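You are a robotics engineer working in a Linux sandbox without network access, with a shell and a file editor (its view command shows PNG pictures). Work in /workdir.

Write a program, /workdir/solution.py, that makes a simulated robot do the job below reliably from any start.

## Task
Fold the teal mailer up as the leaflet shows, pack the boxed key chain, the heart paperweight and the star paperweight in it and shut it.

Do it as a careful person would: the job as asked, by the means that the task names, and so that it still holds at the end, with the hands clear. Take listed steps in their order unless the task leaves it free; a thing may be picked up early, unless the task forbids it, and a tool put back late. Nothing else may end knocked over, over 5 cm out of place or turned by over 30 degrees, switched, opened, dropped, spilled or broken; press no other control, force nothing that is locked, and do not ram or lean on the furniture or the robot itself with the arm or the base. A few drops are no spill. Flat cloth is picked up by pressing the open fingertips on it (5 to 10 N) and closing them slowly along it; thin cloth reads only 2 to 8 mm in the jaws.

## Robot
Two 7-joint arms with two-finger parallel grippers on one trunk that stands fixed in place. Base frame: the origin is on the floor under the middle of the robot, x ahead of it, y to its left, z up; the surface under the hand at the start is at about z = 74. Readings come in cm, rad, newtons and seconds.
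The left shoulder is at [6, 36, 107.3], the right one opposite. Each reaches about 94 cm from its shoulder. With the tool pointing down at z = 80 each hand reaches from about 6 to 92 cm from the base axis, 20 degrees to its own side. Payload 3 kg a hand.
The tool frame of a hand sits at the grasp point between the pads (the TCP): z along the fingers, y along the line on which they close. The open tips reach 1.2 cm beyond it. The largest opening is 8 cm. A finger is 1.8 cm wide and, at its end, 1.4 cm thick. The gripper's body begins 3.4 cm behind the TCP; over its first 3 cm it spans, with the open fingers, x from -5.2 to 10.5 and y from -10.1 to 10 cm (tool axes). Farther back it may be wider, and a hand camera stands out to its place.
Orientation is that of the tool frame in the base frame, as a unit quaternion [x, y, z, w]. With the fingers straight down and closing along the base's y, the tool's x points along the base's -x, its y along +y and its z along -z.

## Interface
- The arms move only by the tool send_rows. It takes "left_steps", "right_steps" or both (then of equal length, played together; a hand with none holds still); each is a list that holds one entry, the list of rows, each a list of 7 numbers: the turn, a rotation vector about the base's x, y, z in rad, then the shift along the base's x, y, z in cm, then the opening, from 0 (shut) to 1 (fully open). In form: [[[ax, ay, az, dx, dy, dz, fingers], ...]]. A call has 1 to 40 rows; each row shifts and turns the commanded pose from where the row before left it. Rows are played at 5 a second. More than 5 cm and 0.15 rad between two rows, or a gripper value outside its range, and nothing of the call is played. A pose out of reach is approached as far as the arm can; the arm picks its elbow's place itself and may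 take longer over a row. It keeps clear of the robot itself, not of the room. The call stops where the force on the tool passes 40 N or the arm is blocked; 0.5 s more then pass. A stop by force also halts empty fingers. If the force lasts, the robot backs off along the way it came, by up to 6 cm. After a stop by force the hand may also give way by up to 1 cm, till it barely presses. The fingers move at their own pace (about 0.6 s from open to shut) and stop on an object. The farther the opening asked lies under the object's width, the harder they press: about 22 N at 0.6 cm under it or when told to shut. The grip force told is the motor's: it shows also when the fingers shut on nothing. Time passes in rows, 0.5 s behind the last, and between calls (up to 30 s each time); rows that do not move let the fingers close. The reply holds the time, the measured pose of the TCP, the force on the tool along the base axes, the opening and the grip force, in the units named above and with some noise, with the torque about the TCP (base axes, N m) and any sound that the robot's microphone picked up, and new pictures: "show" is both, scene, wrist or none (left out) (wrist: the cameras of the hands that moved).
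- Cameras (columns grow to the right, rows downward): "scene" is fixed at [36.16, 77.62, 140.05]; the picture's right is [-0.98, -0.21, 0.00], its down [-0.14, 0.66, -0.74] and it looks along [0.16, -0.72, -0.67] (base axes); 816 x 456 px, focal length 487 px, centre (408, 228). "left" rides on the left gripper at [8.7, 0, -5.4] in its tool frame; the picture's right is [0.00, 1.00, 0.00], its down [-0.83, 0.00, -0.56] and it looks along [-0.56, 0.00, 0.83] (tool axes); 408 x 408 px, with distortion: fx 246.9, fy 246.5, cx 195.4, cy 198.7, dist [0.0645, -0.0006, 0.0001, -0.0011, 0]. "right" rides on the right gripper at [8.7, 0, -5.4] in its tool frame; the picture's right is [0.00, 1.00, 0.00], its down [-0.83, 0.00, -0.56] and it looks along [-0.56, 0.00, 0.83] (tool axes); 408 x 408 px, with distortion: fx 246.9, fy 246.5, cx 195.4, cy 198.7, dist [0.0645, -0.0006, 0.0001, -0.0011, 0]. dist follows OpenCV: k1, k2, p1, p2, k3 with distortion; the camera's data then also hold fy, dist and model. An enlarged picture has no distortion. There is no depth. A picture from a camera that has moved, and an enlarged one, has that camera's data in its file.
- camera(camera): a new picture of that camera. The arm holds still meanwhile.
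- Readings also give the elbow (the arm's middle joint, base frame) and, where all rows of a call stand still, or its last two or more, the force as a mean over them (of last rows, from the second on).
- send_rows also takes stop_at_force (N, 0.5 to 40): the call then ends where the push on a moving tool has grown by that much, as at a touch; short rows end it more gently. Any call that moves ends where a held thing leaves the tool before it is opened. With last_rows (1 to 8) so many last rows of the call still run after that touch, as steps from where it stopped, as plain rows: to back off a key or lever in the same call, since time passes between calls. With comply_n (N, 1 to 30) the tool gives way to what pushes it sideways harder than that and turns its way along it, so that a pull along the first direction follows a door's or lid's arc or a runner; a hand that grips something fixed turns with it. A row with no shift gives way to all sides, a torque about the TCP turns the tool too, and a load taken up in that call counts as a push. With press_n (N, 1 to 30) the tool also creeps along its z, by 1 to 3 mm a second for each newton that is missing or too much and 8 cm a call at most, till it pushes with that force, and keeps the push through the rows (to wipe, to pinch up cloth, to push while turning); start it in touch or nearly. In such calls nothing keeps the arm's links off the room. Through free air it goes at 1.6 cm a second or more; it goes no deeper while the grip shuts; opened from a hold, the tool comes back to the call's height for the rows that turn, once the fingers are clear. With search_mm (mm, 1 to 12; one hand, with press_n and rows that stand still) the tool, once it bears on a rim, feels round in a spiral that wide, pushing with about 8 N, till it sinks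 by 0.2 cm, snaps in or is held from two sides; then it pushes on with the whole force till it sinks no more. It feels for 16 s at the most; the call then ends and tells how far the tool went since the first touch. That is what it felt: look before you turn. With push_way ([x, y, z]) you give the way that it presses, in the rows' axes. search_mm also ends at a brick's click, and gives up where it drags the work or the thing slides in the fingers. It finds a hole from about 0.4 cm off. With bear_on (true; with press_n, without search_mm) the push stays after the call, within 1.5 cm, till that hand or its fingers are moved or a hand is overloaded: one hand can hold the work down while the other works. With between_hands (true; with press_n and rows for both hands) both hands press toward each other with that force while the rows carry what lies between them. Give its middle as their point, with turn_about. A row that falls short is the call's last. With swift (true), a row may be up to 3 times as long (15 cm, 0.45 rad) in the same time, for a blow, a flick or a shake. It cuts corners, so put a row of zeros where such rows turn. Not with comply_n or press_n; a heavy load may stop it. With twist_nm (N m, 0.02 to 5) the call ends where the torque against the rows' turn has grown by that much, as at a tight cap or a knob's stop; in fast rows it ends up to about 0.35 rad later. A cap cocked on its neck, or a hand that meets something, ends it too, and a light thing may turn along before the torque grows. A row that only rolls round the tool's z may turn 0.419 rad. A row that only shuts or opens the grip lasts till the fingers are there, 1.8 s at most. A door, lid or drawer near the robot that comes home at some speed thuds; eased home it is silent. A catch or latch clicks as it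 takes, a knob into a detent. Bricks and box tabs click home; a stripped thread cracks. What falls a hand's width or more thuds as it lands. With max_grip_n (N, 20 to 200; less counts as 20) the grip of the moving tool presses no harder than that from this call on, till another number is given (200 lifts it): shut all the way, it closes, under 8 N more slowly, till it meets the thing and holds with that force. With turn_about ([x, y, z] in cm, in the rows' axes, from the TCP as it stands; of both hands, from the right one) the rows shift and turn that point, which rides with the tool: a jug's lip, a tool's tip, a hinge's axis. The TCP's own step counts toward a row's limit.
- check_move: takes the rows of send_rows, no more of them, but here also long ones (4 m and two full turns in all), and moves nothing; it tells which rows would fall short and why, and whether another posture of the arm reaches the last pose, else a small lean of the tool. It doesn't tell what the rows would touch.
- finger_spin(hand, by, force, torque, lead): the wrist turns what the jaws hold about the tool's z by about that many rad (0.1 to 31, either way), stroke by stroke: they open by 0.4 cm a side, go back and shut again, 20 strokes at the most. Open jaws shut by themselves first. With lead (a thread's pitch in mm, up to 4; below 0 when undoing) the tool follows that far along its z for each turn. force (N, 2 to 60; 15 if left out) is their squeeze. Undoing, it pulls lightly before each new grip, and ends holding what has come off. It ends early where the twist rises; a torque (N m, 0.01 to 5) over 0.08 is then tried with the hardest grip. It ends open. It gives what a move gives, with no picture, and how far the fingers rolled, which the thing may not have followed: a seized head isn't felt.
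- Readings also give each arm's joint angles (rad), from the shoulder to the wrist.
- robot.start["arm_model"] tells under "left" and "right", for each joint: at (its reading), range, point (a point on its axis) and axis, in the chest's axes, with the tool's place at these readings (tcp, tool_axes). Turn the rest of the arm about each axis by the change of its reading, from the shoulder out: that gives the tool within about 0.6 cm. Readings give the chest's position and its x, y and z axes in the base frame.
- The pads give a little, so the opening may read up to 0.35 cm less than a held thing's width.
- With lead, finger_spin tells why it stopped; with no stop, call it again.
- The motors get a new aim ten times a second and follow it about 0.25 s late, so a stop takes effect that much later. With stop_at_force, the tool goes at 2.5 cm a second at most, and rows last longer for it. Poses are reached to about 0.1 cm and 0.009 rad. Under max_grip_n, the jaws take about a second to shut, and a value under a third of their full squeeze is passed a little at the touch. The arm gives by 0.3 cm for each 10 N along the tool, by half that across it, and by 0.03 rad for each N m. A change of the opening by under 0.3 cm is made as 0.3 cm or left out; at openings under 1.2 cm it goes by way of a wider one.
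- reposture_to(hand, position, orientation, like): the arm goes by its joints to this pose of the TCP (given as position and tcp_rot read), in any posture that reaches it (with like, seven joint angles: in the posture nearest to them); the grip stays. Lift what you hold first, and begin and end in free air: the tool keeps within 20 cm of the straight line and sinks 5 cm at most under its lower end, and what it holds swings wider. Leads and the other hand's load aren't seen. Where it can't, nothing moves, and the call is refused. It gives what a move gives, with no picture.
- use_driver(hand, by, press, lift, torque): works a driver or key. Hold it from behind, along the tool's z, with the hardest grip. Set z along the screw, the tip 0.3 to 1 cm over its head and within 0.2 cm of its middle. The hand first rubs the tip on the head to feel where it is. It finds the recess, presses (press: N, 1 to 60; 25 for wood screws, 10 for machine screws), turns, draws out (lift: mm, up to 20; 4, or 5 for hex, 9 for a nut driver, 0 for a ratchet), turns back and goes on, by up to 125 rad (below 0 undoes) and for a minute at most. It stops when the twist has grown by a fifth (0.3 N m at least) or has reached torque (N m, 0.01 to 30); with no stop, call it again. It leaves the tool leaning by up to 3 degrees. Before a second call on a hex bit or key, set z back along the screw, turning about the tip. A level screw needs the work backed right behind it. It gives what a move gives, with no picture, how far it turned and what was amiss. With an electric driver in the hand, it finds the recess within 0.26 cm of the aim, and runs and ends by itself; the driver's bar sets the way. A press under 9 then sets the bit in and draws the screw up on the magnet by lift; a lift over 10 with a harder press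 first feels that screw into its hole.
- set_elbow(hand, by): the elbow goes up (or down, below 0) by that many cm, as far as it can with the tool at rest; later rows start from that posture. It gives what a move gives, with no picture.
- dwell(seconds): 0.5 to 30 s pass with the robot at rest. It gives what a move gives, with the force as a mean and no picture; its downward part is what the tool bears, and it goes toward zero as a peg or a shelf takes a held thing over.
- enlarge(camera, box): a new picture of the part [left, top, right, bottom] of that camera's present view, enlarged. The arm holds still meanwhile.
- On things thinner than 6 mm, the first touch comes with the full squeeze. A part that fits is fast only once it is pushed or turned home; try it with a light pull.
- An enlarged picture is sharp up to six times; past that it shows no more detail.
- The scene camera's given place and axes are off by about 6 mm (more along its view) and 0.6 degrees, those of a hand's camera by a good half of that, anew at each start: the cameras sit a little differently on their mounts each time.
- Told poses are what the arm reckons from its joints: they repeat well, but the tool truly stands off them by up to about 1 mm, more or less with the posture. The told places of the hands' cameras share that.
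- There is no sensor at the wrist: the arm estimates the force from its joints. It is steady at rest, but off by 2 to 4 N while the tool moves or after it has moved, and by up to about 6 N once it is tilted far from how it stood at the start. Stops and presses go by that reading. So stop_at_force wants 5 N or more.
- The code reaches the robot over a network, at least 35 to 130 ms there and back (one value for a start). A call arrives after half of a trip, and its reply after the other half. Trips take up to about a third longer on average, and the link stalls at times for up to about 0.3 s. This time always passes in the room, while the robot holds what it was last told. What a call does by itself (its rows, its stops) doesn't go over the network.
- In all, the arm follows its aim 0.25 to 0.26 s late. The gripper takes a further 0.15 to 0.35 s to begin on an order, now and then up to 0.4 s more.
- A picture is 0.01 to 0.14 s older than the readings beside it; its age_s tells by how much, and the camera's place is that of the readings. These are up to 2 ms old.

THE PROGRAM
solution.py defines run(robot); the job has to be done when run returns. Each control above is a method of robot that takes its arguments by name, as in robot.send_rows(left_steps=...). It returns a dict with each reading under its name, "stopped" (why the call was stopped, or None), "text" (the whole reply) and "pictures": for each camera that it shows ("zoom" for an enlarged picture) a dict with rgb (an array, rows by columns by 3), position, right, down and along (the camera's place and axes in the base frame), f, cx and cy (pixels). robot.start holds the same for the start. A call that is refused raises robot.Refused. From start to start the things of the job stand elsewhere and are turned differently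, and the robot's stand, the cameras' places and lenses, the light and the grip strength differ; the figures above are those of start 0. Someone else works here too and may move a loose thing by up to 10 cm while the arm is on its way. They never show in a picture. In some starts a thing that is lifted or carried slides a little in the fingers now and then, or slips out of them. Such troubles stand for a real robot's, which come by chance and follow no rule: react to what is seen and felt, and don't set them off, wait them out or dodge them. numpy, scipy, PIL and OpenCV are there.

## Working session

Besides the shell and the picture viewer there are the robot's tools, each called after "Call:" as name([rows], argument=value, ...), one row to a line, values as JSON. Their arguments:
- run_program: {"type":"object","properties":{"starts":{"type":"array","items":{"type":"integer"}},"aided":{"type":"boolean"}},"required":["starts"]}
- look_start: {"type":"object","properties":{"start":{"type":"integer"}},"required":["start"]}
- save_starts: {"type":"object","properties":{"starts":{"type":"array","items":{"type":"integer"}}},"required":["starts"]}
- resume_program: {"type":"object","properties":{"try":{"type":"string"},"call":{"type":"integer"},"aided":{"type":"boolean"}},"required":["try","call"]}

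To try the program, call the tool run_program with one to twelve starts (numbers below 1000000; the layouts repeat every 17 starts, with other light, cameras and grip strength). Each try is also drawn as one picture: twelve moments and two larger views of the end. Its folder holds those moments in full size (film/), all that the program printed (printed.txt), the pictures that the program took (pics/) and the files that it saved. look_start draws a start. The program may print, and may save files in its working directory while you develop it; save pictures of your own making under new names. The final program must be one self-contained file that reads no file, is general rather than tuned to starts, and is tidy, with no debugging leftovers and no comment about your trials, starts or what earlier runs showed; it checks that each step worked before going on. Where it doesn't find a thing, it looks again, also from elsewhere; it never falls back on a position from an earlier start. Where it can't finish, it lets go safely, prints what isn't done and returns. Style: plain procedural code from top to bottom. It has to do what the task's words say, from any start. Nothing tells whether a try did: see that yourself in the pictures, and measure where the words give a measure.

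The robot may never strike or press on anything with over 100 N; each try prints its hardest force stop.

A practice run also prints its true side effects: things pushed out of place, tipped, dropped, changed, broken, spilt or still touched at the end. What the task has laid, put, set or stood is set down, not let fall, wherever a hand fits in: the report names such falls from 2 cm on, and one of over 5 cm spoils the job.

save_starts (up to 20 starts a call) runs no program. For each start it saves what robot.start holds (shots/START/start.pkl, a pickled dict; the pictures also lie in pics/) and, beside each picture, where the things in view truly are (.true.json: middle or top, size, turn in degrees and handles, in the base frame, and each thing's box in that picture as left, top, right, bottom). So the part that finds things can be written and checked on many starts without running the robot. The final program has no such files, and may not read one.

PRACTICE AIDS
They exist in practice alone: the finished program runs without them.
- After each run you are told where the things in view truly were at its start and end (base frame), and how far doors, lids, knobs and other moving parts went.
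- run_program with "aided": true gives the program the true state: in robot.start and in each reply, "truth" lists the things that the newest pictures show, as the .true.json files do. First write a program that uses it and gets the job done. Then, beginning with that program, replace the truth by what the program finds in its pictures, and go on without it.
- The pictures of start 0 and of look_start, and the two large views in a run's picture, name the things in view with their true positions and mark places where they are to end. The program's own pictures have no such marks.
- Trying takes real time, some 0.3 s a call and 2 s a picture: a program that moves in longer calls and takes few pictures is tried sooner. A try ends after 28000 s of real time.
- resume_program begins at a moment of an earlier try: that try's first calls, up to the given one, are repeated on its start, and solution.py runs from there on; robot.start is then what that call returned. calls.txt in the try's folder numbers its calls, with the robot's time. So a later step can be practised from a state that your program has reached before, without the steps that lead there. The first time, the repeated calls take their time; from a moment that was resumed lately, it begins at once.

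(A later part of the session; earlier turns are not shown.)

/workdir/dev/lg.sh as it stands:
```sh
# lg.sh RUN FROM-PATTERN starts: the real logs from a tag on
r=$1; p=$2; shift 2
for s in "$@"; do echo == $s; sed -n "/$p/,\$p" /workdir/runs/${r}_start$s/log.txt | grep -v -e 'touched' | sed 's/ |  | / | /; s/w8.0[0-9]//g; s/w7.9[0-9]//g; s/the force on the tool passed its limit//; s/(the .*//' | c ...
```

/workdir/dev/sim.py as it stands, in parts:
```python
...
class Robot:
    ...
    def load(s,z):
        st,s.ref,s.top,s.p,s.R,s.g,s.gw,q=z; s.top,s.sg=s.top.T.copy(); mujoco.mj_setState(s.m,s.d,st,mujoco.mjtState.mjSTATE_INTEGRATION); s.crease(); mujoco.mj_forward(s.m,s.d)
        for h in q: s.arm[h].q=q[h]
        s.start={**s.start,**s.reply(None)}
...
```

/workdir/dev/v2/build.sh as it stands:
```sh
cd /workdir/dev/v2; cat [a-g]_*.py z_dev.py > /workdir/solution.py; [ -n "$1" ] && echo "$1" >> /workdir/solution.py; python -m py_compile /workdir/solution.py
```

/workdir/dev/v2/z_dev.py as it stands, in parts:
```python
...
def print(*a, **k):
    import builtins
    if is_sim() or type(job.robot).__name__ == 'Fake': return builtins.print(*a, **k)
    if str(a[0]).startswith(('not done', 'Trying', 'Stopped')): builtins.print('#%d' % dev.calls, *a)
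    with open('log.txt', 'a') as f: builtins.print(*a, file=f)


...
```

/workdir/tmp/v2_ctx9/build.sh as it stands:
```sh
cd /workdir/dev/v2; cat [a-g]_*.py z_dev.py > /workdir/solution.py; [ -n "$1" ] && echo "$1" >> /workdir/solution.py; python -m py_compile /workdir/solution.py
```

```bash
cd /workdir; sh dev/lg.sh 056 'ear squeezed' 29 | cut -c1-140;  sh dev/lg.sh 056 'let go' 32 | cut -c1-140; sh dev/lg.sh 056 'let go' 38 | cut -c1-140
```

```text
== 29
#132 229 ear squeezed: d -0.1,0.1,0.1 0/0 | lbe172 B88 lw12 | L -6,-0,14 w0.61 R 3,-2,10 w0.29 
#135 240 ear 65: d -0.0,0.2,0.2 1/0 | rbe64 | L -5,0,14 w0.61 R 2,0,1 w0.00 
#137 243 ear round: d 0.1,0.3,0.2 1/0 | rbe123 | L -3,1,17 w0.61 R 1,-1,1 w5.50 
#140 247 ear squeezed: d 0.1,0.2,0.2 1/0 | rbe172 | L -3,2,17 w0.61 R 3,-3,13 w0.61 
  v23 q0.97 d -0.1,-0.1,0.2 -0/0 lid-52/-52
#147 259 lifted: d -0.0,-0.1,2.7 -2/22 | lbe103 | L -1,0,1 w6.50 R 1,0,1 w0.57 
#150 263 down: d -0.1,0.5,0.2 -2/0 | rfe-34 lo15 lt8 li7 rw2 | L -2,0,0 w6.53 R 2,-3,19 w0.58 
#152 268 upright: d -0.1,0.5,0.2 -2/0 | lo90 lt10 li8 | L -2,-0,0 w6.53 R 2,-2,19 w0.58 
#154 271 let go: d -0.1,0.5,0.2 -2/0 | lo45 lt1 B86 li1 | L -1,0,1 w3.30 R 4,-4,20 w0.58 
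  v24 q0.95 d -0.3,-0.1,0.2 -1/0 lo46/?
#160 281 180: d -0.3,0.6,0.1 -2/0 | lo86 lt84 li16 | L -1,0,3 w3.33 R 2,-3,19 w0.58 
    stopped in row 5 (left hand):  at 40 N 
Stopped, as stopped in row 5 (left hand):  at 40 N . Not done: fold the ears and side walls; fold the wings and tuck; pack the things; shut 
#162 283 FAILED: d 0.0,0.7,0.1 -1/0 | lo90 lbe92 lt98 li50 | L -2,-0,1 w2.48 R 4,-1,3 w0.58 
== 32
#166 282 let go: d -0.1,0.6,0.2 -2/0 | lo45 lt1 li1 | L -2,-2,0 w3.29 R 2,2,17 w0.59 
  v25 q0.92 d -0.2,-0.1,0.2 -1/0 lo46/?
#172 292 180: d -0.2,0.6,0.1 -2/0 | lo86 lt85 li15 | L -2,-1,4 w3.33 R -0,4,16 w0.56 
#174 294 down: d -0.2,0.6,0.1 -2/0 | lo90 lbe93 lt99 lfe92 li48 | L -9,-2,7 w3.18 R -1,3,16 w0.56 
#176 296 leant: d -0.2,0.6,0.1 -2/0 | li59 | L 1,-2,0 w4.20 R -1,3,15 w0.56 
#178 298 squeezed: d -0.2,0.7,0.2 -2/0 | lbe90 lt71 lfe90 li109 | L 2,-2,0 w1.57 R -1,3,15 w0.56 
#180 300 upright: d -0.1,0.6,0.2 -1/0 | lt60 li119 | L -6,-3,2 w0.88 R 1,3,15 w0.56 
    heard: click, click
#182 303 seated: d -0.2,0.7,0.2 -2/0 | lt80 li100 | L 3,-3,3 w1.50 R 0,5,14 w0.56 
#184 306 loose: d -0.1,0.6,0.2 -1/0 | L -8,-3,2 w0.91 R 1,6,14 w0.56 
    stopped in row 2 (left hand): the held thing left the tool; the commanded pose is now the measured one
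#187 308 pressed: d -0.1,0.7,0.1 -1/0 | L -9,-14,35 w0.91 R 3,8,12 w0.59 
    stopped in row 2 (left hand):  at 41 N 
Stopped, as stopped in row 2 (left hand):  at 41 N . Not done: fold the ears and side walls; fold the wings and tuck; pack the things; shut 
#189 309 FAILED: d -0.1,0.7,0.2 -2/0 | lt94 li86 | L -1,-2,3 w2.03 R 1,4,0 w0.59 
== 38
#185 311 let go: d -0.2,0.6,0.2 -2/0 | lt1 rfe-24 li1 rw2 | L -1,-0,-1 w3.29 R 3,-0,20 w0.55 
  v27 q0.97 d -0.2,-0.2,0.2 -0/0 lo45/?
#191 321 180: d -0.2,0.7,0.1 -3/0 | lo84 lt86 li15 | L -2,1,4 w3.29 R 3,-1,18 w0.53 
#193 322 down: d -0.2,0.7,0.1 -3/0 | lo90 lfe92 lbe93 lt99 li47 | L -4,1,7 w3.36 R -2,3,19 w0.53 
#195 324 leant: d -0.2,0.7,0.2 -3/0 | lfe90 lbe90 li60 | L 0,1,3 w4.23 R -4,6,19 w0.53 
#197 327 squeezed: d -0.3,0.7,0.2 -3/0 | lt72 li108 | L 3,1,1 w1.59 R -3,4,18 w0.53 
#199 329 upright: d -0.3,0.6,0.2 -2/0 | lt60 li120 | L -5,-3,-2 w0.87 R -2,2,19 w0.53 
    heard: click, click
#201 332 seated: d -0.3,0.7,0.2 -3/1 | lt80 li101 | L 3,-1,-1 w1.50 R -3,2,17 w0.53 
#203 336 loose: d -0.2,0.6,0.2 -2/1 | F88 | L -6,-1,1 w0.97 R -0,2,21 w0.53 
#205 338 pressed: d -0.2,0.6,0.1 -2/0 | L -9,-11,29 w0.99 R 2,2,19 w0.53 
#207 342 home: d -0.2,0.6,0.1 -3/0 | lt90 li90 | L -5,-9,25 w2.00 R 0,4,18 w0.53 
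#209 344 off: d -0.2,0.6,0.2 -3/0 | L -1,0,0 w2.00 R 2,2,19 w0.53 
  v28 q0.95 d -0.1,-0.1,0.2 -1/0 lo93/? lid-48/-51 lw9/?
#214 354 holds: d -0.2,0.2,0.1 -1/0 | L 2,3,12 w0.28 R -1,-0,18 w0.53 
  v29 q0.93 d 0.0,0.0,0.2 0/0 lid-49/-51 rfe-23/-24
#220 369 ear in: d -0.1,0.2,0.2 0/0 | rbe103 rfe163 | L -1,1,12 w0.28 R -2,3,3 w0.00 
#222 371 ear free: d -0.1,0.2,0.2 0/0 | rfe91 | L -2,1,12 w0.28 R -2,1,3 w0.00 
  v30 q1.00 d 0.1,-0.1,0.2 0/0 rfe90/91
#227 378 lifted: d -0.0,0.8,2.9 0/22 | ro-3 F90 | L -1,-3,-1 w0.28 R -2,2,3 w6.51 
#230 382 down: d 0.1,0.1,0.3 0/2 | ro15 rt7 ri6 | L 1,1,18 w0.28 R -1,1,0 w6.51 
#232 387 upright: d 0.1,0.1,0.3 0/1 | ro90 | L -0,0,17 w0.28 R 2,1,4 w6.51 
#234 390 let go: d 0.1,0.1,0.2 0/1 | ro45 rt1 ri1 | L -2,-1,17 w0.28 R -3,-0,3 w3.29 
  v31 q0.94 d 0.3,-0.0,0.3 0/1 ro45/?
#240 399 180: d 0.2,0.2,0.1 0/0 | ro85 rt86 ri12 | L -1,-0,18 w0.28 R -2,1,7 w3.29 
#242 401 down: d 0.2,0.2,0.1 0/0 | rbe94 ro90 rt99 rfe94 ri46 | L -1,0,16 w0.28 R 2,1,8 w3.33 
    right hand out of reach, approached as far as the arm can: row 4 (row 4: the arm would meet the other arm; short by 0.1 cm and 0.07 rad)
#244 403 leant: d 0.2,0.2,0.2 0/0 | rfe92 ri53 | L -1,-0,17 w0.28 R -2,0,3 w4.00 
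    stopped in row 9 (right hand): the held thing left the tool; the commanded pose is now the measured one
    stopped in row 2 (left hand):  at 40 N 
Stopped, as stopped in row 2 (left hand):  at 40 N . Not done: fold the ears and side walls; fold the wings and tuck; pack the things; shut 
#247 409 FAILED: d 0.4,-0.0,0.2 0/0 | rbe90 rt69 rfe90 ri108 | L -1,0,1 w0.28 R -2,2,3 w1.54 
```

```bash
cd /workdir; sh dev/lg.sh 056 'let go' 25 | cut -c1-140 | grep -v "v[0-9]* [shb]"
```

```text
== 25
#166 311 let go: d -0.1,0.6,0.2 -2/0 | lo45 lt1 li1 | L -0,2,2 w3.27 R 3,-3,16 w0.57 
  v25 q0.96 d -0.1,-0.0,0.2 -0/0 lo46/?
#172 321 180: d -0.1,0.7,0.1 -2/0 | lo86 lt84 li16 | L -2,1,4 w3.25 R 3,-2,17 w0.55 
#174 323 down: d -0.1,0.7,0.1 -2/0 | lfe93 lo90 lbe93 lt99 li46 | L -8,1,7 w3.38 R 1,1,16 w0.55 
#176 325 leant: d -0.1,0.7,0.2 -2/0 | li60 | L 4,1,0 w4.22 R -1,1,16 w0.55 
#178 328 squeezed: d -0.1,0.7,0.2 -2/0 | lfe90 lbe90 lt70 li110 | L 3,1,-1 w1.57 R -3,2,15 w0.55 
#180 330 upright: d -0.1,0.6,0.2 -2/0 | lt60 li120 | L -3,-1,-2 w0.88 R 2,-0,15 w0.55 
    heard: click, click
#182 333 seated: d -0.2,0.7,0.2 -2/0 | lt80 li100 | L 2,-1,0 w1.52 R -0,0,16 w0.55 
#184 337 loose: d -0.1,0.7,0.2 -2/0 | L -6,-3,2 w0.95 R 1,0,15 w0.55 
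#186 338 pressed: d -0.0,0.7,0.1 -2/0 | L -7,-6,23 w0.97 R 1,1,14 w0.55 
#188 342 home: d -0.0,0.7,0.1 -2/0 | lt90 li90 | L -5,-9,25 w2.00 R 1,1,14 w0.55 
#190 344 off: d -0.1,0.7,0.2 -2/0 | L 1,0,-0 w2.00 R 2,1,14 w0.55 
  v26 q0.93 d -0.2,-0.0,0.2 -0/0 lo91/90 lid-50/-51 lw8/?
#195 354 holds: d -0.3,0.1,0.1 0/0 | L 1,3,15 w0.28 R -0,-3,13 w0.57 
  v27 q0.97 d 0.0,-0.2,0.2 0/0 lid-51/-51 rfe-31/-31
#201 370 ear in: d -0.1,0.1,0.2 0/0 | rbe104 rfe162 | L -1,0,16 w0.28 R -2,1,-1 w0.00 
#203 372 ear free: d -0.1,0.1,0.2 0/0 | rfe91 | L -3,-0,16 w0.28 R -2,-1,-0 w0.00 
  v28 q0.96 d 0.0,-0.2,0.2 -0/0 rfe90/91
#208 379 lifted: d -0.1,0.6,2.8 0/23 | F90 ro-2 | L -0,0,-2 w0.28 R -0,1,2 w6.47 
#211 384 down: d 0.0,-0.1,0.3 1/1 | ro15 rt7 ri6 | L -1,-4,18 w0.28 R -1,1,-1 w6.47 
#213 389 upright: d 0.0,-0.1,0.2 1/1 | ro90 | L -2,-2,18 w0.28 R 0,3,2 w6.47 
#215 392 let go: d 0.0,-0.1,0.2 0/1 | ro45 rt1 ri1 | L -3,-2,18 w0.28 R -1,1,-1 w3.25 
  v29 q0.94 d 0.2,-0.1,0.2 0/1 ro46/45
#221 402 180: d 0.1,-0.0,0.2 1/0 | ro84 rt87 ri13 | L -1,-1,17 w0.28 R -1,1,3 w3.30 
#223 404 down: d 0.1,-0.0,0.1 1/0 | rbe93 ro90 rfe94 rt99 ri46 | L -0,-1,17 w0.28 R 1,3,3 w3.35 
    right hand out of reach, approached as far as the arm can: row 4 (row 4: the arm would meet the other arm; short by 0.1 cm and 0.07 rad)
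#225 406 leant: d 0.1,-0.0,0.2 1/0 | rfe92 ri55 | L -1,-1,17 w0.28 R -2,1,3 w3.95 
    stopped in row 9 (right hand): the held thing left the tool; the commanded pose is now the measured one
    heard: click, click
#228 414 squeezed: d 0.2,-0.0,0.1 0/0 | B89 rbe90 rfe90 rt80 ri100 | L -3,-3,13 w0.28 R -2,2,3 w1.57 
#230 416 upright: d 0.2,-0.0,0.2 0/0 | rt73 ri107 | L -3,0,10 w0.28 R 5,3,3 w0.93 
#232 418 seated: d 0.3,-0.0,0.2 0/0 | rt79 ri101 | L -5,-3,17 w0.28 R -3,2,3 w1.50 
    stopped in row 10 (right hand): the held thing left the tool; the commanded pose is now the measured one
#235 423 loose: d 0.0,0.1,0.2 0/0 | L -4,0,6 w0.28 R 4,1,-0 w0.93 
#237 425 pressed: d 0.0,0.1,0.1 0/0 | L -3,2,5 w0.28 R 14,-9,34 w0.93 
#239 428 home: d 0.0,0.1,0.1 0/0 | rt93 ri86 | L -5,-2,14 w0.28 R -0,-3,18 w2.02 
#241 430 off: d 0.1,0.1,0.2 0/0 | L -1,1,14 w0.28 R -1,0,-0 w2.02 
  v30 q0.96 d 0.0,-0.2,0.2 -0/0 ro90/90 lid-49/-52 rw-2/?
#245 439 wing pinched: d 0.1,0.1,0.2 0/0 | lid-48 rw8 lt88 | L -3,-1,11 w0.28 R -2,-1,-0 w0.25 
#250 459 wing squeezed: d -0.1,0.2,0.2 1/1 | lid-50 B90 rw167 | L -1,1,8 w0.28 R -1,-0,-1 w1.15 
#252 464 wing done: d 0.0,0.1,0.2 0/0 | rw95 | L -2,2,5 w0.28 R -1,1,-1 w6.03 
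  v31 q0.95 d 0.1,-0.1,0.2 -0/0 lid-50/-54 rw111/95
#257 474 holds: d 0.2,0.1,0.3 0/2 | lid-54 | L -2,-0,-1 w0.28 R 5,0,15 w0.28 
  v32 q0.91 d -0.0,-0.1,0.4 0/3 lid-44/-54 lw10/11
#262 487 wing pinched: d -0.0,0.1,0.3 0/1 | F88 lw9 lid-45 | L -1,-2,1 w0.25 R -1,-0,10 w0.28 
#267 506 wing squeezed: d 0.2,0.1,0.4 -1/2 | lw168 lid-49 | L -3,-3,2 w1.10 R 3,-2,11 w0.28 
#269 511 wing done: d -0.0,0.1,0.4 0/2 | lw96 lid-54 | L -1,-0,2 w6.00 R -2,-3,10 w0.28 
  v33 q0.98 d -0.1,-0.1,0.4 1/2 lid-45/-54 lw120/96
#274 521 tuck pinched: d -0.0,0.1,0.3 0/2 | lid-37 tuck12 | L -2,1,1 w0.25 R -1,0,8 w0.28 
#276 526 tuck bent: d -0.1,0.0,0.1 0/0 | lid-79 tuck115 li92 rt91 ri88 | L 3,0,15 w0.35 R -0,-2,12 w0.28 
#278 530 tuck free: d -0.1,0.0,0.3 0/2 | lid-58 tuck64 lt87 | L -1,1,2 w2.95 R -0,-1,8 w0.28 
  v34 q0.96 d -0.0,-0.1,0.3 1/2 lid-51/-57 tuck59/?
  v35 q0.97 d -0.2,-0.2,0.1 0/0 lid-52/-56 tuck64/64
    covered 0.0
#293 555 gripped: d -0.2,-0.2,0.1 0/0 | lid-56 | L -0,0,1  R -2,1,0 w5.12 
  v39 q0.97 d -0.3,-0.2,0.1 0/0 lid-52/-56 tuck64/?
#299 564 in: d -0.3,-0.2,0.1 0/0 | L 0,0,2  R -1,1,-0 w5.12 
#301 568 packed: d -0.3,-0.2,0.1 0/0 | L -0,-1,1  R -2,1,-0 w6.33 
  v40 q0.97 d -0.3,-0.1,0.1 0/0 lid-52/-56 tuck63/64
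    covered 45.5
#312 582 gripped: d -0.3,-0.1,0.1 0/0 | L -0,0,2  R -1,2,-0 w4.30 
    stopped in row 4 (right hand): the held thing left the tool; the commanded pose is now the measured one
#316 587 carried: d -0.3,-0.1,0.1 0/0 | L -1,0,1  R -3,1,0 w2.25 
    stopped in row 5 (right hand): the force on the tool changed by as much as was asked; the commanded pose now lies on the row's line, as 
Trying again, as the heart paperweight has slipped from the jaws.
#319 591 RETRY: d -0.3,-0.1,0.1 0/0 | L -1,-0,2  R -1,1,-1 w4.25 
  v44 q0.97 d -0.2,-0.2,0.1 0/0 lid-52/-56 tuck63/64
    covered 45.2
#332 608 gripped: d -0.2,-0.2,0.1 0/0 | L -0,-0,2  R -2,-0,0 w4.30 
    stopped in row 5 (right hand): the held thing left the tool; the commanded pose is now the measured one
#336 614 carried: d -0.2,-0.2,0.1 0/0 | L -1,-1,0  R -1,0,0 w2.23 
Trying again, as the heart paperweight has slipped from the jaws.
#339 617 RETRY: d -0.2,-0.2,0.1 0/0 | L -2,-0,2  R -0,0,-0 w4.22 
  v48 q0.97 d -0.3,-0.2,0.1 0/0 lid-52/-56 tuck63/64
    covered 45.2
#352 634 gripped: d -0.3,-0.2,0.1 0/0 | L -2,-1,1  R -1,-0,-0 w4.38 
  v52 q0.97 d -0.3,-0.2,0.1 0/0 lid-52/-56 tuck63/?
#358 643 in: d -0.3,-0.2,0.1 0/0 | L -1,-0,0  R -2,0,1 w4.38 
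#360 646 packed: d -0.3,-0.2,0.1 0/0 | L -1,1,0  R -2,0,-0 w5.58 
  v53 q0.97 d -0.3,-0.2,0.1 0/0 lid-52/-56 tuck63/64
    covered 61.5
#371 661 gripped: d -0.3,-0.2,0.1 0/0 | L 1,1,-2  R -1,-1,0 w4.15 
  v57 q0.97 d -0.3,-0.2,0.1 0/0 lid-52/-56 tuck63/?
#377 669 in: d -0.3,-0.2,0.2 0/0 | lid-63 | L -2,1,1  R 0,1,4 w4.15 
#379 673 packed: d -0.2,-0.2,0.1 0/0 | lid-58 | L -0,-1,-0  R -1,2,-1 w5.35 
  v58 q0.97 d -0.3,-0.2,0.1 0/0 lid-55/-58 tuck63/64
    covered 74.7
  v60 q0.97 d -0.2,-0.2,0.1 0/0 lid-55/-58 tuck63/64
  v61 q0.94 d 0.1,-0.2,0.1 -0/0 lid-55/-58 tuck63/64
  v62 q0.94 d 0.1,-0.2,0.1 -0/0 lid-55/-58 tuck64/?
#391 687 holds: d 0.1,-0.2,0.1 -0/0 | L -3,-2,4 w6.95 R -2,2,1  
#394 697 28: d -2.1,-5.6,0.8 -20/3 | F89 lid-21 | L -2,-1,3 w6.95 R -1,0,-2 w0.00 
    stopped in row 10 (right hand):  at 47 N 
Trying again, as stopped in row 10 (right hand):  at 47 N .
#397 702 RETRY: d -2.1,-6.4,0.1 -25/0 | lid-18 tuck112 | L -2,0,3 w6.95 R -2,0,3 w5.05 
    scan lid 90 gain 57.6
    scan tuck 40 gain 30.8
  v63 q0.38 d -0.5,-5.6,0.1 -46/0 lid88/-48 tuck63/65
Stopped, as the mailer is not as expected. Not done: shut the lid.
#404 713 FAILED: d -0.5,-5.6,0.1 -46/0 | lid-48 tuck65 | L -2,-1,0  R -2,0,-0  
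```

```bash
cd /workdir; sed -n '243,247p' runs/056_start38/calls.txt | cut -c1-900; grep -n "stopped in\|out of reach" runs/056_start*/log.txt | cut -c1-230 | sed 's/runs.056_start//; s/.log.txt//' | head -30
```

```text
243 403.0 s send_rows
244 403.1 s camera
245 405.7 s send_rows
246 409.2 s send_rows
247 409.3 s camera
25:26:    stopped in row 12 (left hand): the force on the tool changed by as much as was asked; the commanded pose now lies on the row's line, as far along as the tool got
25:81:    right hand out of reach, approached as far as the arm can: row 4 (row 4: the arm would meet the other arm; short by 0.1 cm and 0.07 rad)
25:83:    stopped in row 9 (right hand): the held thing left the tool; the commanded pose is now the measured one
25:88:    stopped in row 10 (right hand): the held thing left the tool; the commanded pose is now the measured one
25:121:    stopped in row 4 (right hand): the held thing left the tool; the commanded pose is now the measured one
25:123:    stopped in row 5 (right hand): the force on the tool changed by as much as was asked; the commanded pose now lies on the row's line, as far along as the tool got
25:131:    stopped in row 5 (right hand): the held thing left the tool; the commanded pose is now the measured one
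25:158:    stopped in row 10 (right hand): the force on the tool passed its limit at 47 N (the readings are from after the stop); the commanded pose is now the measured one
25:159:Trying again, as stopped in row 10 (right hand): the force on the tool passed its limit at 47 N .
28:27:    stopped in row 6 (left hand): the force on the tool changed by as much as was asked; the commanded pose now lies on the row's line, as far along as the tool got
28:82:    right hand out of reach, approached as far as the arm can: row 4 (row 4: the arm would meet the other arm; short by 0.1 cm and 0.07 rad)
29:24:    stopped in row 9 (left hand): the force on the tool changed by as much as was asked; the commanded pose now lies on the row's line, as far along as the tool got
29:56:    stopped in row 5 (left hand): the force on the tool passed its limit at 40 N (the readings are from after the stop); the commanded pose is now the measured one
29:57:Stopped, as stopped in row 5 (left hand): the force on the tool passed its limit at 40 N . Not done: fold the ears and side walls; fold the wings and tuck; pack the things; shut the lid.
32:26:    stopped in row 6 (left hand): the force on the tool changed by as much as was asked; the commanded pose now lies on the row's line, as far along as the tool got
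32:65:    stopped in row 2 (left hand): the held thing left the tool; the commanded pose is now the measured one
32:67:    stopped in row 2 (left hand): the force on the tool passed its limit at 41 N (the readings are from after the stop); the commanded pose is now the measured one
32:68:Stopped, as stopped in row 2 (left hand): the force on the tool passed its limit at 41 N . Not done: fold the ears and side walls; fold the wings and tuck; pack the things; shut the lid.
36:25:    stopped in row 5 (left hand): the force on the tool changed by as much as was asked; the commanded pose now lies on the row's line, as far along as the tool got
36:80:    right hand out of reach, approached as far as the arm can: row 4 (row 4: the arm would meet the other arm; short by 0.1 cm and 0.07 rad)
38:7:    stopped in row 5 (right hand): the held thing left the tool; the commanded pose is now the measured one
38:9:    stopped in row 5 (right hand): the force on the tool changed by as much as was asked; the commanded pose now lies on the row's line, as far along as the tool got
38:33:    stopped in row 6 (left hand): the force on the tool changed by as much as was asked; the commanded pose now lies on the row's line, as far along as the tool got
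38:88:    right hand out of reach, approached as far as the arm can: row 4 (row 4: the arm would meet the other arm; short by 0.1 cm and 0.07 rad)
38:90:    stopped in row 9 (right hand): the held thing left the tool; the commanded pose is now the measured one
38:91:    stopped in row 2 (left hand): the force on the tool passed its limit at 40 N (the readings are from after the stop); the commanded pose is now the measured one
38:92:Stopped, as stopped in row 2 (left hand): the force on the tool passed its limit at 40 N . Not done: fold the ears and side walls; fold the wings and tuck; pack the things; shut the lid.
```

```bash
cd /workdir; grep -n "def send_rows" -A75 dev/sim.py | cut -c1-220; cat dev/res.py
```

```text
170:    def send_rows(s,left_steps=None,right_steps=None,show=None,stop_at_force=None,max_grip_n=None,**kw):
171-        assert not kw,kw
172-        rows={h:np.array(v[0],float) for h,v in (('left',left_steps),('right',right_steps)) if v}; s.calls+=1; stop=None; n=len(next(iter(rows.values())))
173-        for v in rows.values():
174-            if len(v)!=n or n>40 or np.linalg.norm(v[:,:3],axis=1).max()>.15 or np.linalg.norm(v[:,3:6],axis=1).max()>5 or v[:,6].min()<0 or v[:,6].max()>1: raise s.Refused('rows')
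175-        F0={h:s.force(h) for h in rows}
176-        for i in range(n):
177-            W={}
178-            for h,v in rows.items():
179-                s.gq[h].append((s.d.time+.02,v[i,6]*8)); t=np.arange(1,21)[:,None]/20; p=s.p[h]+t*v[i,3:6]; R=Rot.from_rotvec(t*v[i,:3])*s.R[h]; W[h]=(p/100,R.as_quat()[:,[3,0,1,2]])
180-                s.p[h]=p[-1]; s.R[h]=R[-1]; a=s.arm[h]
181-                if np.abs(v[i,:6]).max()>0:
182-                    a.q,e,er=a.ik(p[-1],R[-1].as_matrix(),a.q,pull=s.pull)
183-                    if e>.15 or er>.02: s.low(h[0]+' SHORT',-max(e,er*10))
184-            for k in range(20):
185-                for h,(p,q) in W.items(): s.d.mocap_pos[s.mid[h]]=p[k]; s.d.mocap_quat[s.mid[h]]=q[k]
186-                s.tick()
187-                if k%5==4 and any(np.linalg.norm(s.force(h))>40+150*np.linalg.norm(rows[h][i,3:6])/20 for h in rows): stop='force 40 N in row %d'%i; break
188-                if stop_at_force and k%5==4 and any(np.linalg.norm(s.force(h)-F0[h])>stop_at_force for h in rows): stop='touch in row %d'%i; break
189-            s.watch()
190-            if stop: break
191-        if stop:
192-            for h in s.arm:
193-                b=s.bid[h]; s.p[h]=s.d.xpos[b]*100; s.R[h]=Rot.from_quat(s.d.xquat[b][[1,2,3,0]]); s.aim(h,s.p[h],s.R[h])
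194-        s.wait(.6); return s.reply(stop)
195-    def dwell(s,seconds): s.wait(seconds); return s.reply(None)
196-    def camera(s,camera):
197-        s.wait(.1); r=s.reply(None)
198-        if camera=='scene': return r
199-        d=s.d; b=s.bid[camera]; R=d.xmat[b].reshape(3,3); e0=d.xpos[b]*100+R@[8.7,0,-5.4]; C0=np.array([[0,1,0],[-.8265,0,-.5629],[-.5629,0,.8265]])@R.T
200-        er=np.random.default_rng(s.seed*2+(camera=='left')).normal(size=6); e=e0+R@er[:3]*.3; C=Rot.from_rotvec(er[3:]*.005).as_matrix()@C0
201-        im=np.full((408,408,3),(205,180,135),np.uint8); zb=np.zeros((408,408)); f=247.; parts=[]
202-        if not hasattr(s,'hull'): s.hull={n:ConvexHull(V).simplices for n,V in s.V.items()}
203-        for n,V in s.V.items():
204-            if n.startswith((camera+' cam',camera+' bracket')): continue
205-            b=s.m.geom(n).bodyid[0]; col=(25,25,25) if 'tip' in n else (200,200,205) if s.ishand[s.m.geom(n).id] else (235,235,230) if 'key' in n else (110,80,90) if 'heart' in n else (70,80,120) if 'star' in n else 
206-            tri=V[s.hull[n]]
207-            if 'paper' in n:
208-                P=OUTLINE[n[:-2]]; tri=np.concatenate([(lambda W:W[ConvexHull(W).simplices])(np.array(ext([(0,0),P[i-1],P[i]],-.8,.8))) for i in range(len(P))])
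209-            parts.append(((tri@d.xmat[b].reshape(3,3).T+d.xpos[b]*100-e)@C.T,np.array(col)))
210-        for tri,col in parts:
211-            for Q in tri:
212-                if Q[:,2].min()<1: continue
213-                U=Q[:,:2]/Q[:,2:]*f+[195.4,198.7]; lo=np.maximum(U.min(0).astype(int),0); hi=np.minimum(U.max(0).astype(int)+2,408)
214-                if (hi<=lo).any(): continue
215-                N=np.cross(Q[1]-Q[0],Q[2]-Q[0]); nn=np.linalg.norm(N); k=N@Q[0]
216-                if nn<1e-9 or abs(k)<1e-9: continue
217-                x,y=np.arange(lo[0],hi[0])[None],np.arange(lo[1],hi[1])[:,None]; E=[(U[i,0]-U[i-1,0])*(y-U[i,1])-(U[i,1]-U[i-1,1])*(x-U[i,0]) for i in range(3)]
218-                iz=(N[0]*(x-195.4)/f+N[1]*(y-198.7)/f+N[2])/k; sl=np.s_[lo[1]:hi[1],lo[0]:hi[0]]
219-                ok=(((E[0]>=0)&(E[1]>=0)&(E[2]>=0))|((E[0]<=0)&(E[1]<=0)&(E[2]<=0)))&(iz>zb[sl]); zb[sl][ok]=iz[ok]; im[sl][ok]=col*(.6+.4*abs(N@C[:,2])/nn)
220-        r['pictures']={camera:dict(rgb=im,position=e0,right=C0[0],down=C0[1],along=C0[2],f=f,fy=f,cx=195.4,cy=198.7,dist=np.zeros(5))}; s.last=im
221-        return r
222-    def check_move(s,left_steps=None,right_steps=None):
223-        bad=[]
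224-        for h,v in (('left',left_steps),('right',right_steps)):
225-            if not v: continue
226-            a=s.arm[h]; q,p,R=a.q.copy(),s.p[h],s.R[h]
227-            for i,w in enumerate(np.array(v[0])):
228-                n=1+int(max(np.linalg.norm(w[:3])/.15,np.linalg.norm(w[3:6])/4))
229-                for k in range(n):
230-                    p=p+w[3:6]/n; R=Rot.from_rotvec(w[:3]/n)*R; q,e,er=a.ik(p,R.as_matrix(),q,pull=s.pull)
231-                if e>.15 or er>.02: bad.append('%d(%.1f)'%(i,e))
232-        return dict(text='short '+' '.join(bad) if bad else 'ok')
233-    def save(s):
234-        st=np.zeros(mujoco.mj_stateSize(s.m,mujoco.mjtState.mjSTATE_INTEGRATION)); mujoco.mj_getState(s.m,s.d,st,mujoco.mjtState.mjSTATE_INTEGRATION)
235-        return (st,s.ref.copy(),np.c_[s.top,s.sg],dict(s.p),dict(s.R),dict(s.g),dict(s.gw),{h:a.q.copy() for h,a in s.arm.items()})
236-    def load(s,z):
237-        st,s.ref,s.top,s.p,s.R,s.g,s.gw,q=z; s.top,s.sg=s.top.T.copy(); mujoco.mj_setState(s.m,s.d,st,mujoco.mjtState.mjSTATE_INTEGRATION); s.crease(); mujoco.mj_forward(s.m,s.d)
238-        for h in q: s.arm[h].q=q[h]
239-        s.start={**s.start,**s.reply(None)}
240-    def draw(s,eye=(-40,-55,50),at=(0,4,6),size=(330,250),f=480,text=''):
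241-        d=s.d; Rb=d.body('base').xmat.reshape(3,3); Z=Rot.from_euler('z',np.arctan2(Rb[1,0],Rb[0,0])).as_matrix(); c=d.body('base').xpos*[100,100,0]+[0,0,74]
242-        e=c+Z@eye; z=c+Z@at-e; z/=np.linalg.norm(z); x=np.cross(z,[0,0,1]); x/=np.linalg.norm(x); C=np.array([x,np.cross(z,x),z]); w,h=size
243-        im=np.full((h,w,3),(170,205,225),np.uint8); zb=np.zeros((h,w)); light=np.array([.3,-.5,.8])
244-        if not hasattr(s,'hull'): s.hull={n:ConvexHull(V).simplices for n,V in s.V.items()}
245-        for n,V in s.V.items():
"""res.py RUNDIR STATEFILE 'code': build a solution.py that goes on from a saved state; prints the call to resume at"""
import sys,pickle,os,numpy as np,textwrap
os.system('sh /workdir/dev/v2/build.sh')
z=pickle.load(open('/workdir/runs/%s/%s.pkl'%(sys.argv[1],sys.argv[2]),'rb'))
state,call=(z[3],z[5]) if sys.argv[2].startswith('view') else (z,int(sys.argv[2][5:]))
open('/workdir/solution.py','a').write('''

def run(robot):
    begin(robot)
    vars(job).update(pickle.loads(%r)); dev.calls = %d
    try:
%s
    except Failed as failure:
        print('not done:', failure); tell('FAILED')
'''%(pickle.dumps(state),call,textwrap.indent(sys.argv[3],' '*8)))
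print('resume at call',call)
```

```bash
cd /workdir; cat > dev/drift.py <<'E'
import sys,pickle,glob,numpy as np
from scipy.spatial.transform import Rotation as R
for run in sys.argv[1:]:
    print(run); last=None
    for f in sorted(glob.glob('/workdir/runs/%s/view*.pkl'%run)):
        side,pic,rd,st,_,c=pickle.load(open(f,'rb')); n='left' if side<0 else 'right'
        d=np.array(rd[n+'_position'])-st['aim'][side][0]; r=np.degrees((R.from_quat(rd[n+'_tcp_rot'])*R.from_matrix(st['aim'][side][1]).inv()).as_rotvec())
        print('#%d%s %.2f,%.2f,%.2f r%.1f'%(c,n[0].upper(),*d,np.linalg.norm(r)),end=' | ')
    print()
E
python dev/drift.py 056_start25
```

```text
056_start25
#3L 0.04,-0.01,-0.01 r0.1 | #5L 0.09,-0.02,-0.04 r0.2 | #7L 0.12,0.01,-0.05 r0.3 | #9R -0.08,-0.04,-0.12 r0.1 | #11R -0.08,-0.10,-0.08 r0.2 | #13R -0.05,-0.11,-0.12 r0.4 | #15R -0.04,-0.08,-0.14 r0.4 | #17R -0.07,-0.00,-0.12 r0.2 | #19R -0.09,-0.06,-0.14 r0.1 | #28R -0.12,-0.16,-0.11 r0.4 | #30R -0.18,-0.05,-0.09 r0.4 | #39R -0.12,-0.05,-0.17 r0.4 | #41R -0.18,-0.01,-0.08 r0.4 | #51L 0.05,0.16,-0.04 r0.2 | #63L 0.08,-0.06,-0.16 r0.2 | #65L 0.04,-0.04,-0.04 r0.1 | #74L 0.02,-0.01,-0.14 r0.3 | #83L -0.06,-0.06,-0.16 r0.3 | #93R -0.00,-0.01,-0.05 r0.2 | #110R 0.02,-0.07,-0.05 r0.2 | #123L -0.03,-0.02,0.00 r0.2 | #130L 0.03,-0.07,-0.02 r0.5 | #137L -0.07,-0.02,0.01 r0.4 | #156L -0.18,-0.01,-0.01 r0.4 | #168L -0.16,-0.02,-0.03 r0.3 | #192L -0.19,0.01,0.00 r0.4 | #198R 0.04,-0.09,-0.03 r0.3 | #205R 0.07,-0.03,-0.06 r0.4 | #217R 0.00,0.01,-0.04 r0.2 | #243R 0.07,0.03,0.03 r0.2 | #254R 0.00,0.03,0.06 r0.3 | #260L -0.02,0.10,0.02 r0.2 | #271L -0.07,0.07,0.05 r0.2 | #280L -0.05,-0.01,-0.04 r0.4 | #284L -0.05,-0.01,-0.02 r0.4 | #286R 0.09,0.05,0.00 r0.4 | #288R 0.08,-0.04,-0.06 r0.3 | #290R 0.05,0.05,0.01 r0.5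 | #296L -0.06,0.00,-0.01 r0.5 | #303L -0.05,0.05,-0.03 r0.4 | #305R 0.11,0.01,0.07 r0.5 | #307R 0.05,-0.04,0.01 r0.3 | #309R 0.05,-0.04,-0.01 r0.4 | #323L -0.03,0.01,-0.02 r0.2 | #325R 0.09,-0.02,-0.13 r0.2 | #327R -0.02,-0.11,-0.05 r0.4 | #329R 0.01,-0.09,-0.03 r0.3 | #343L 0.04,0.01,-0.03 r0.2 | #345R 0.07,0.03,0.08 r0.5 | #347R -0.05,-0.00,0.06 r0.3 | #349R -0.09,0.03,0.08 r0.2 | #355L 0.04,-0.02,-0.02 r0.2 | #362L 0.02,0.01,-0.02 r0.2 | #364R 0.08,-0.11,0.10 r0.3 | #366R 0.01,-0.14,0.14 r0.2 | #368R 0.11,-0.08,0.20 r0.2 | #374L -0.01,-0.04,0.00 r0.2 | #381L 0.03,-0.00,0.00 r0.3 | #383R 0.03,-0.09,0.18 r0.4 | #385L -0.01,-0.01,0.01 r0.2 | #387R 0.03,-0.02,0.22 r0.5 | #389R 0.03,-0.01,0.19 r0.3 | #403R -0.01,0.05,-0.19 r0.3 | 
```

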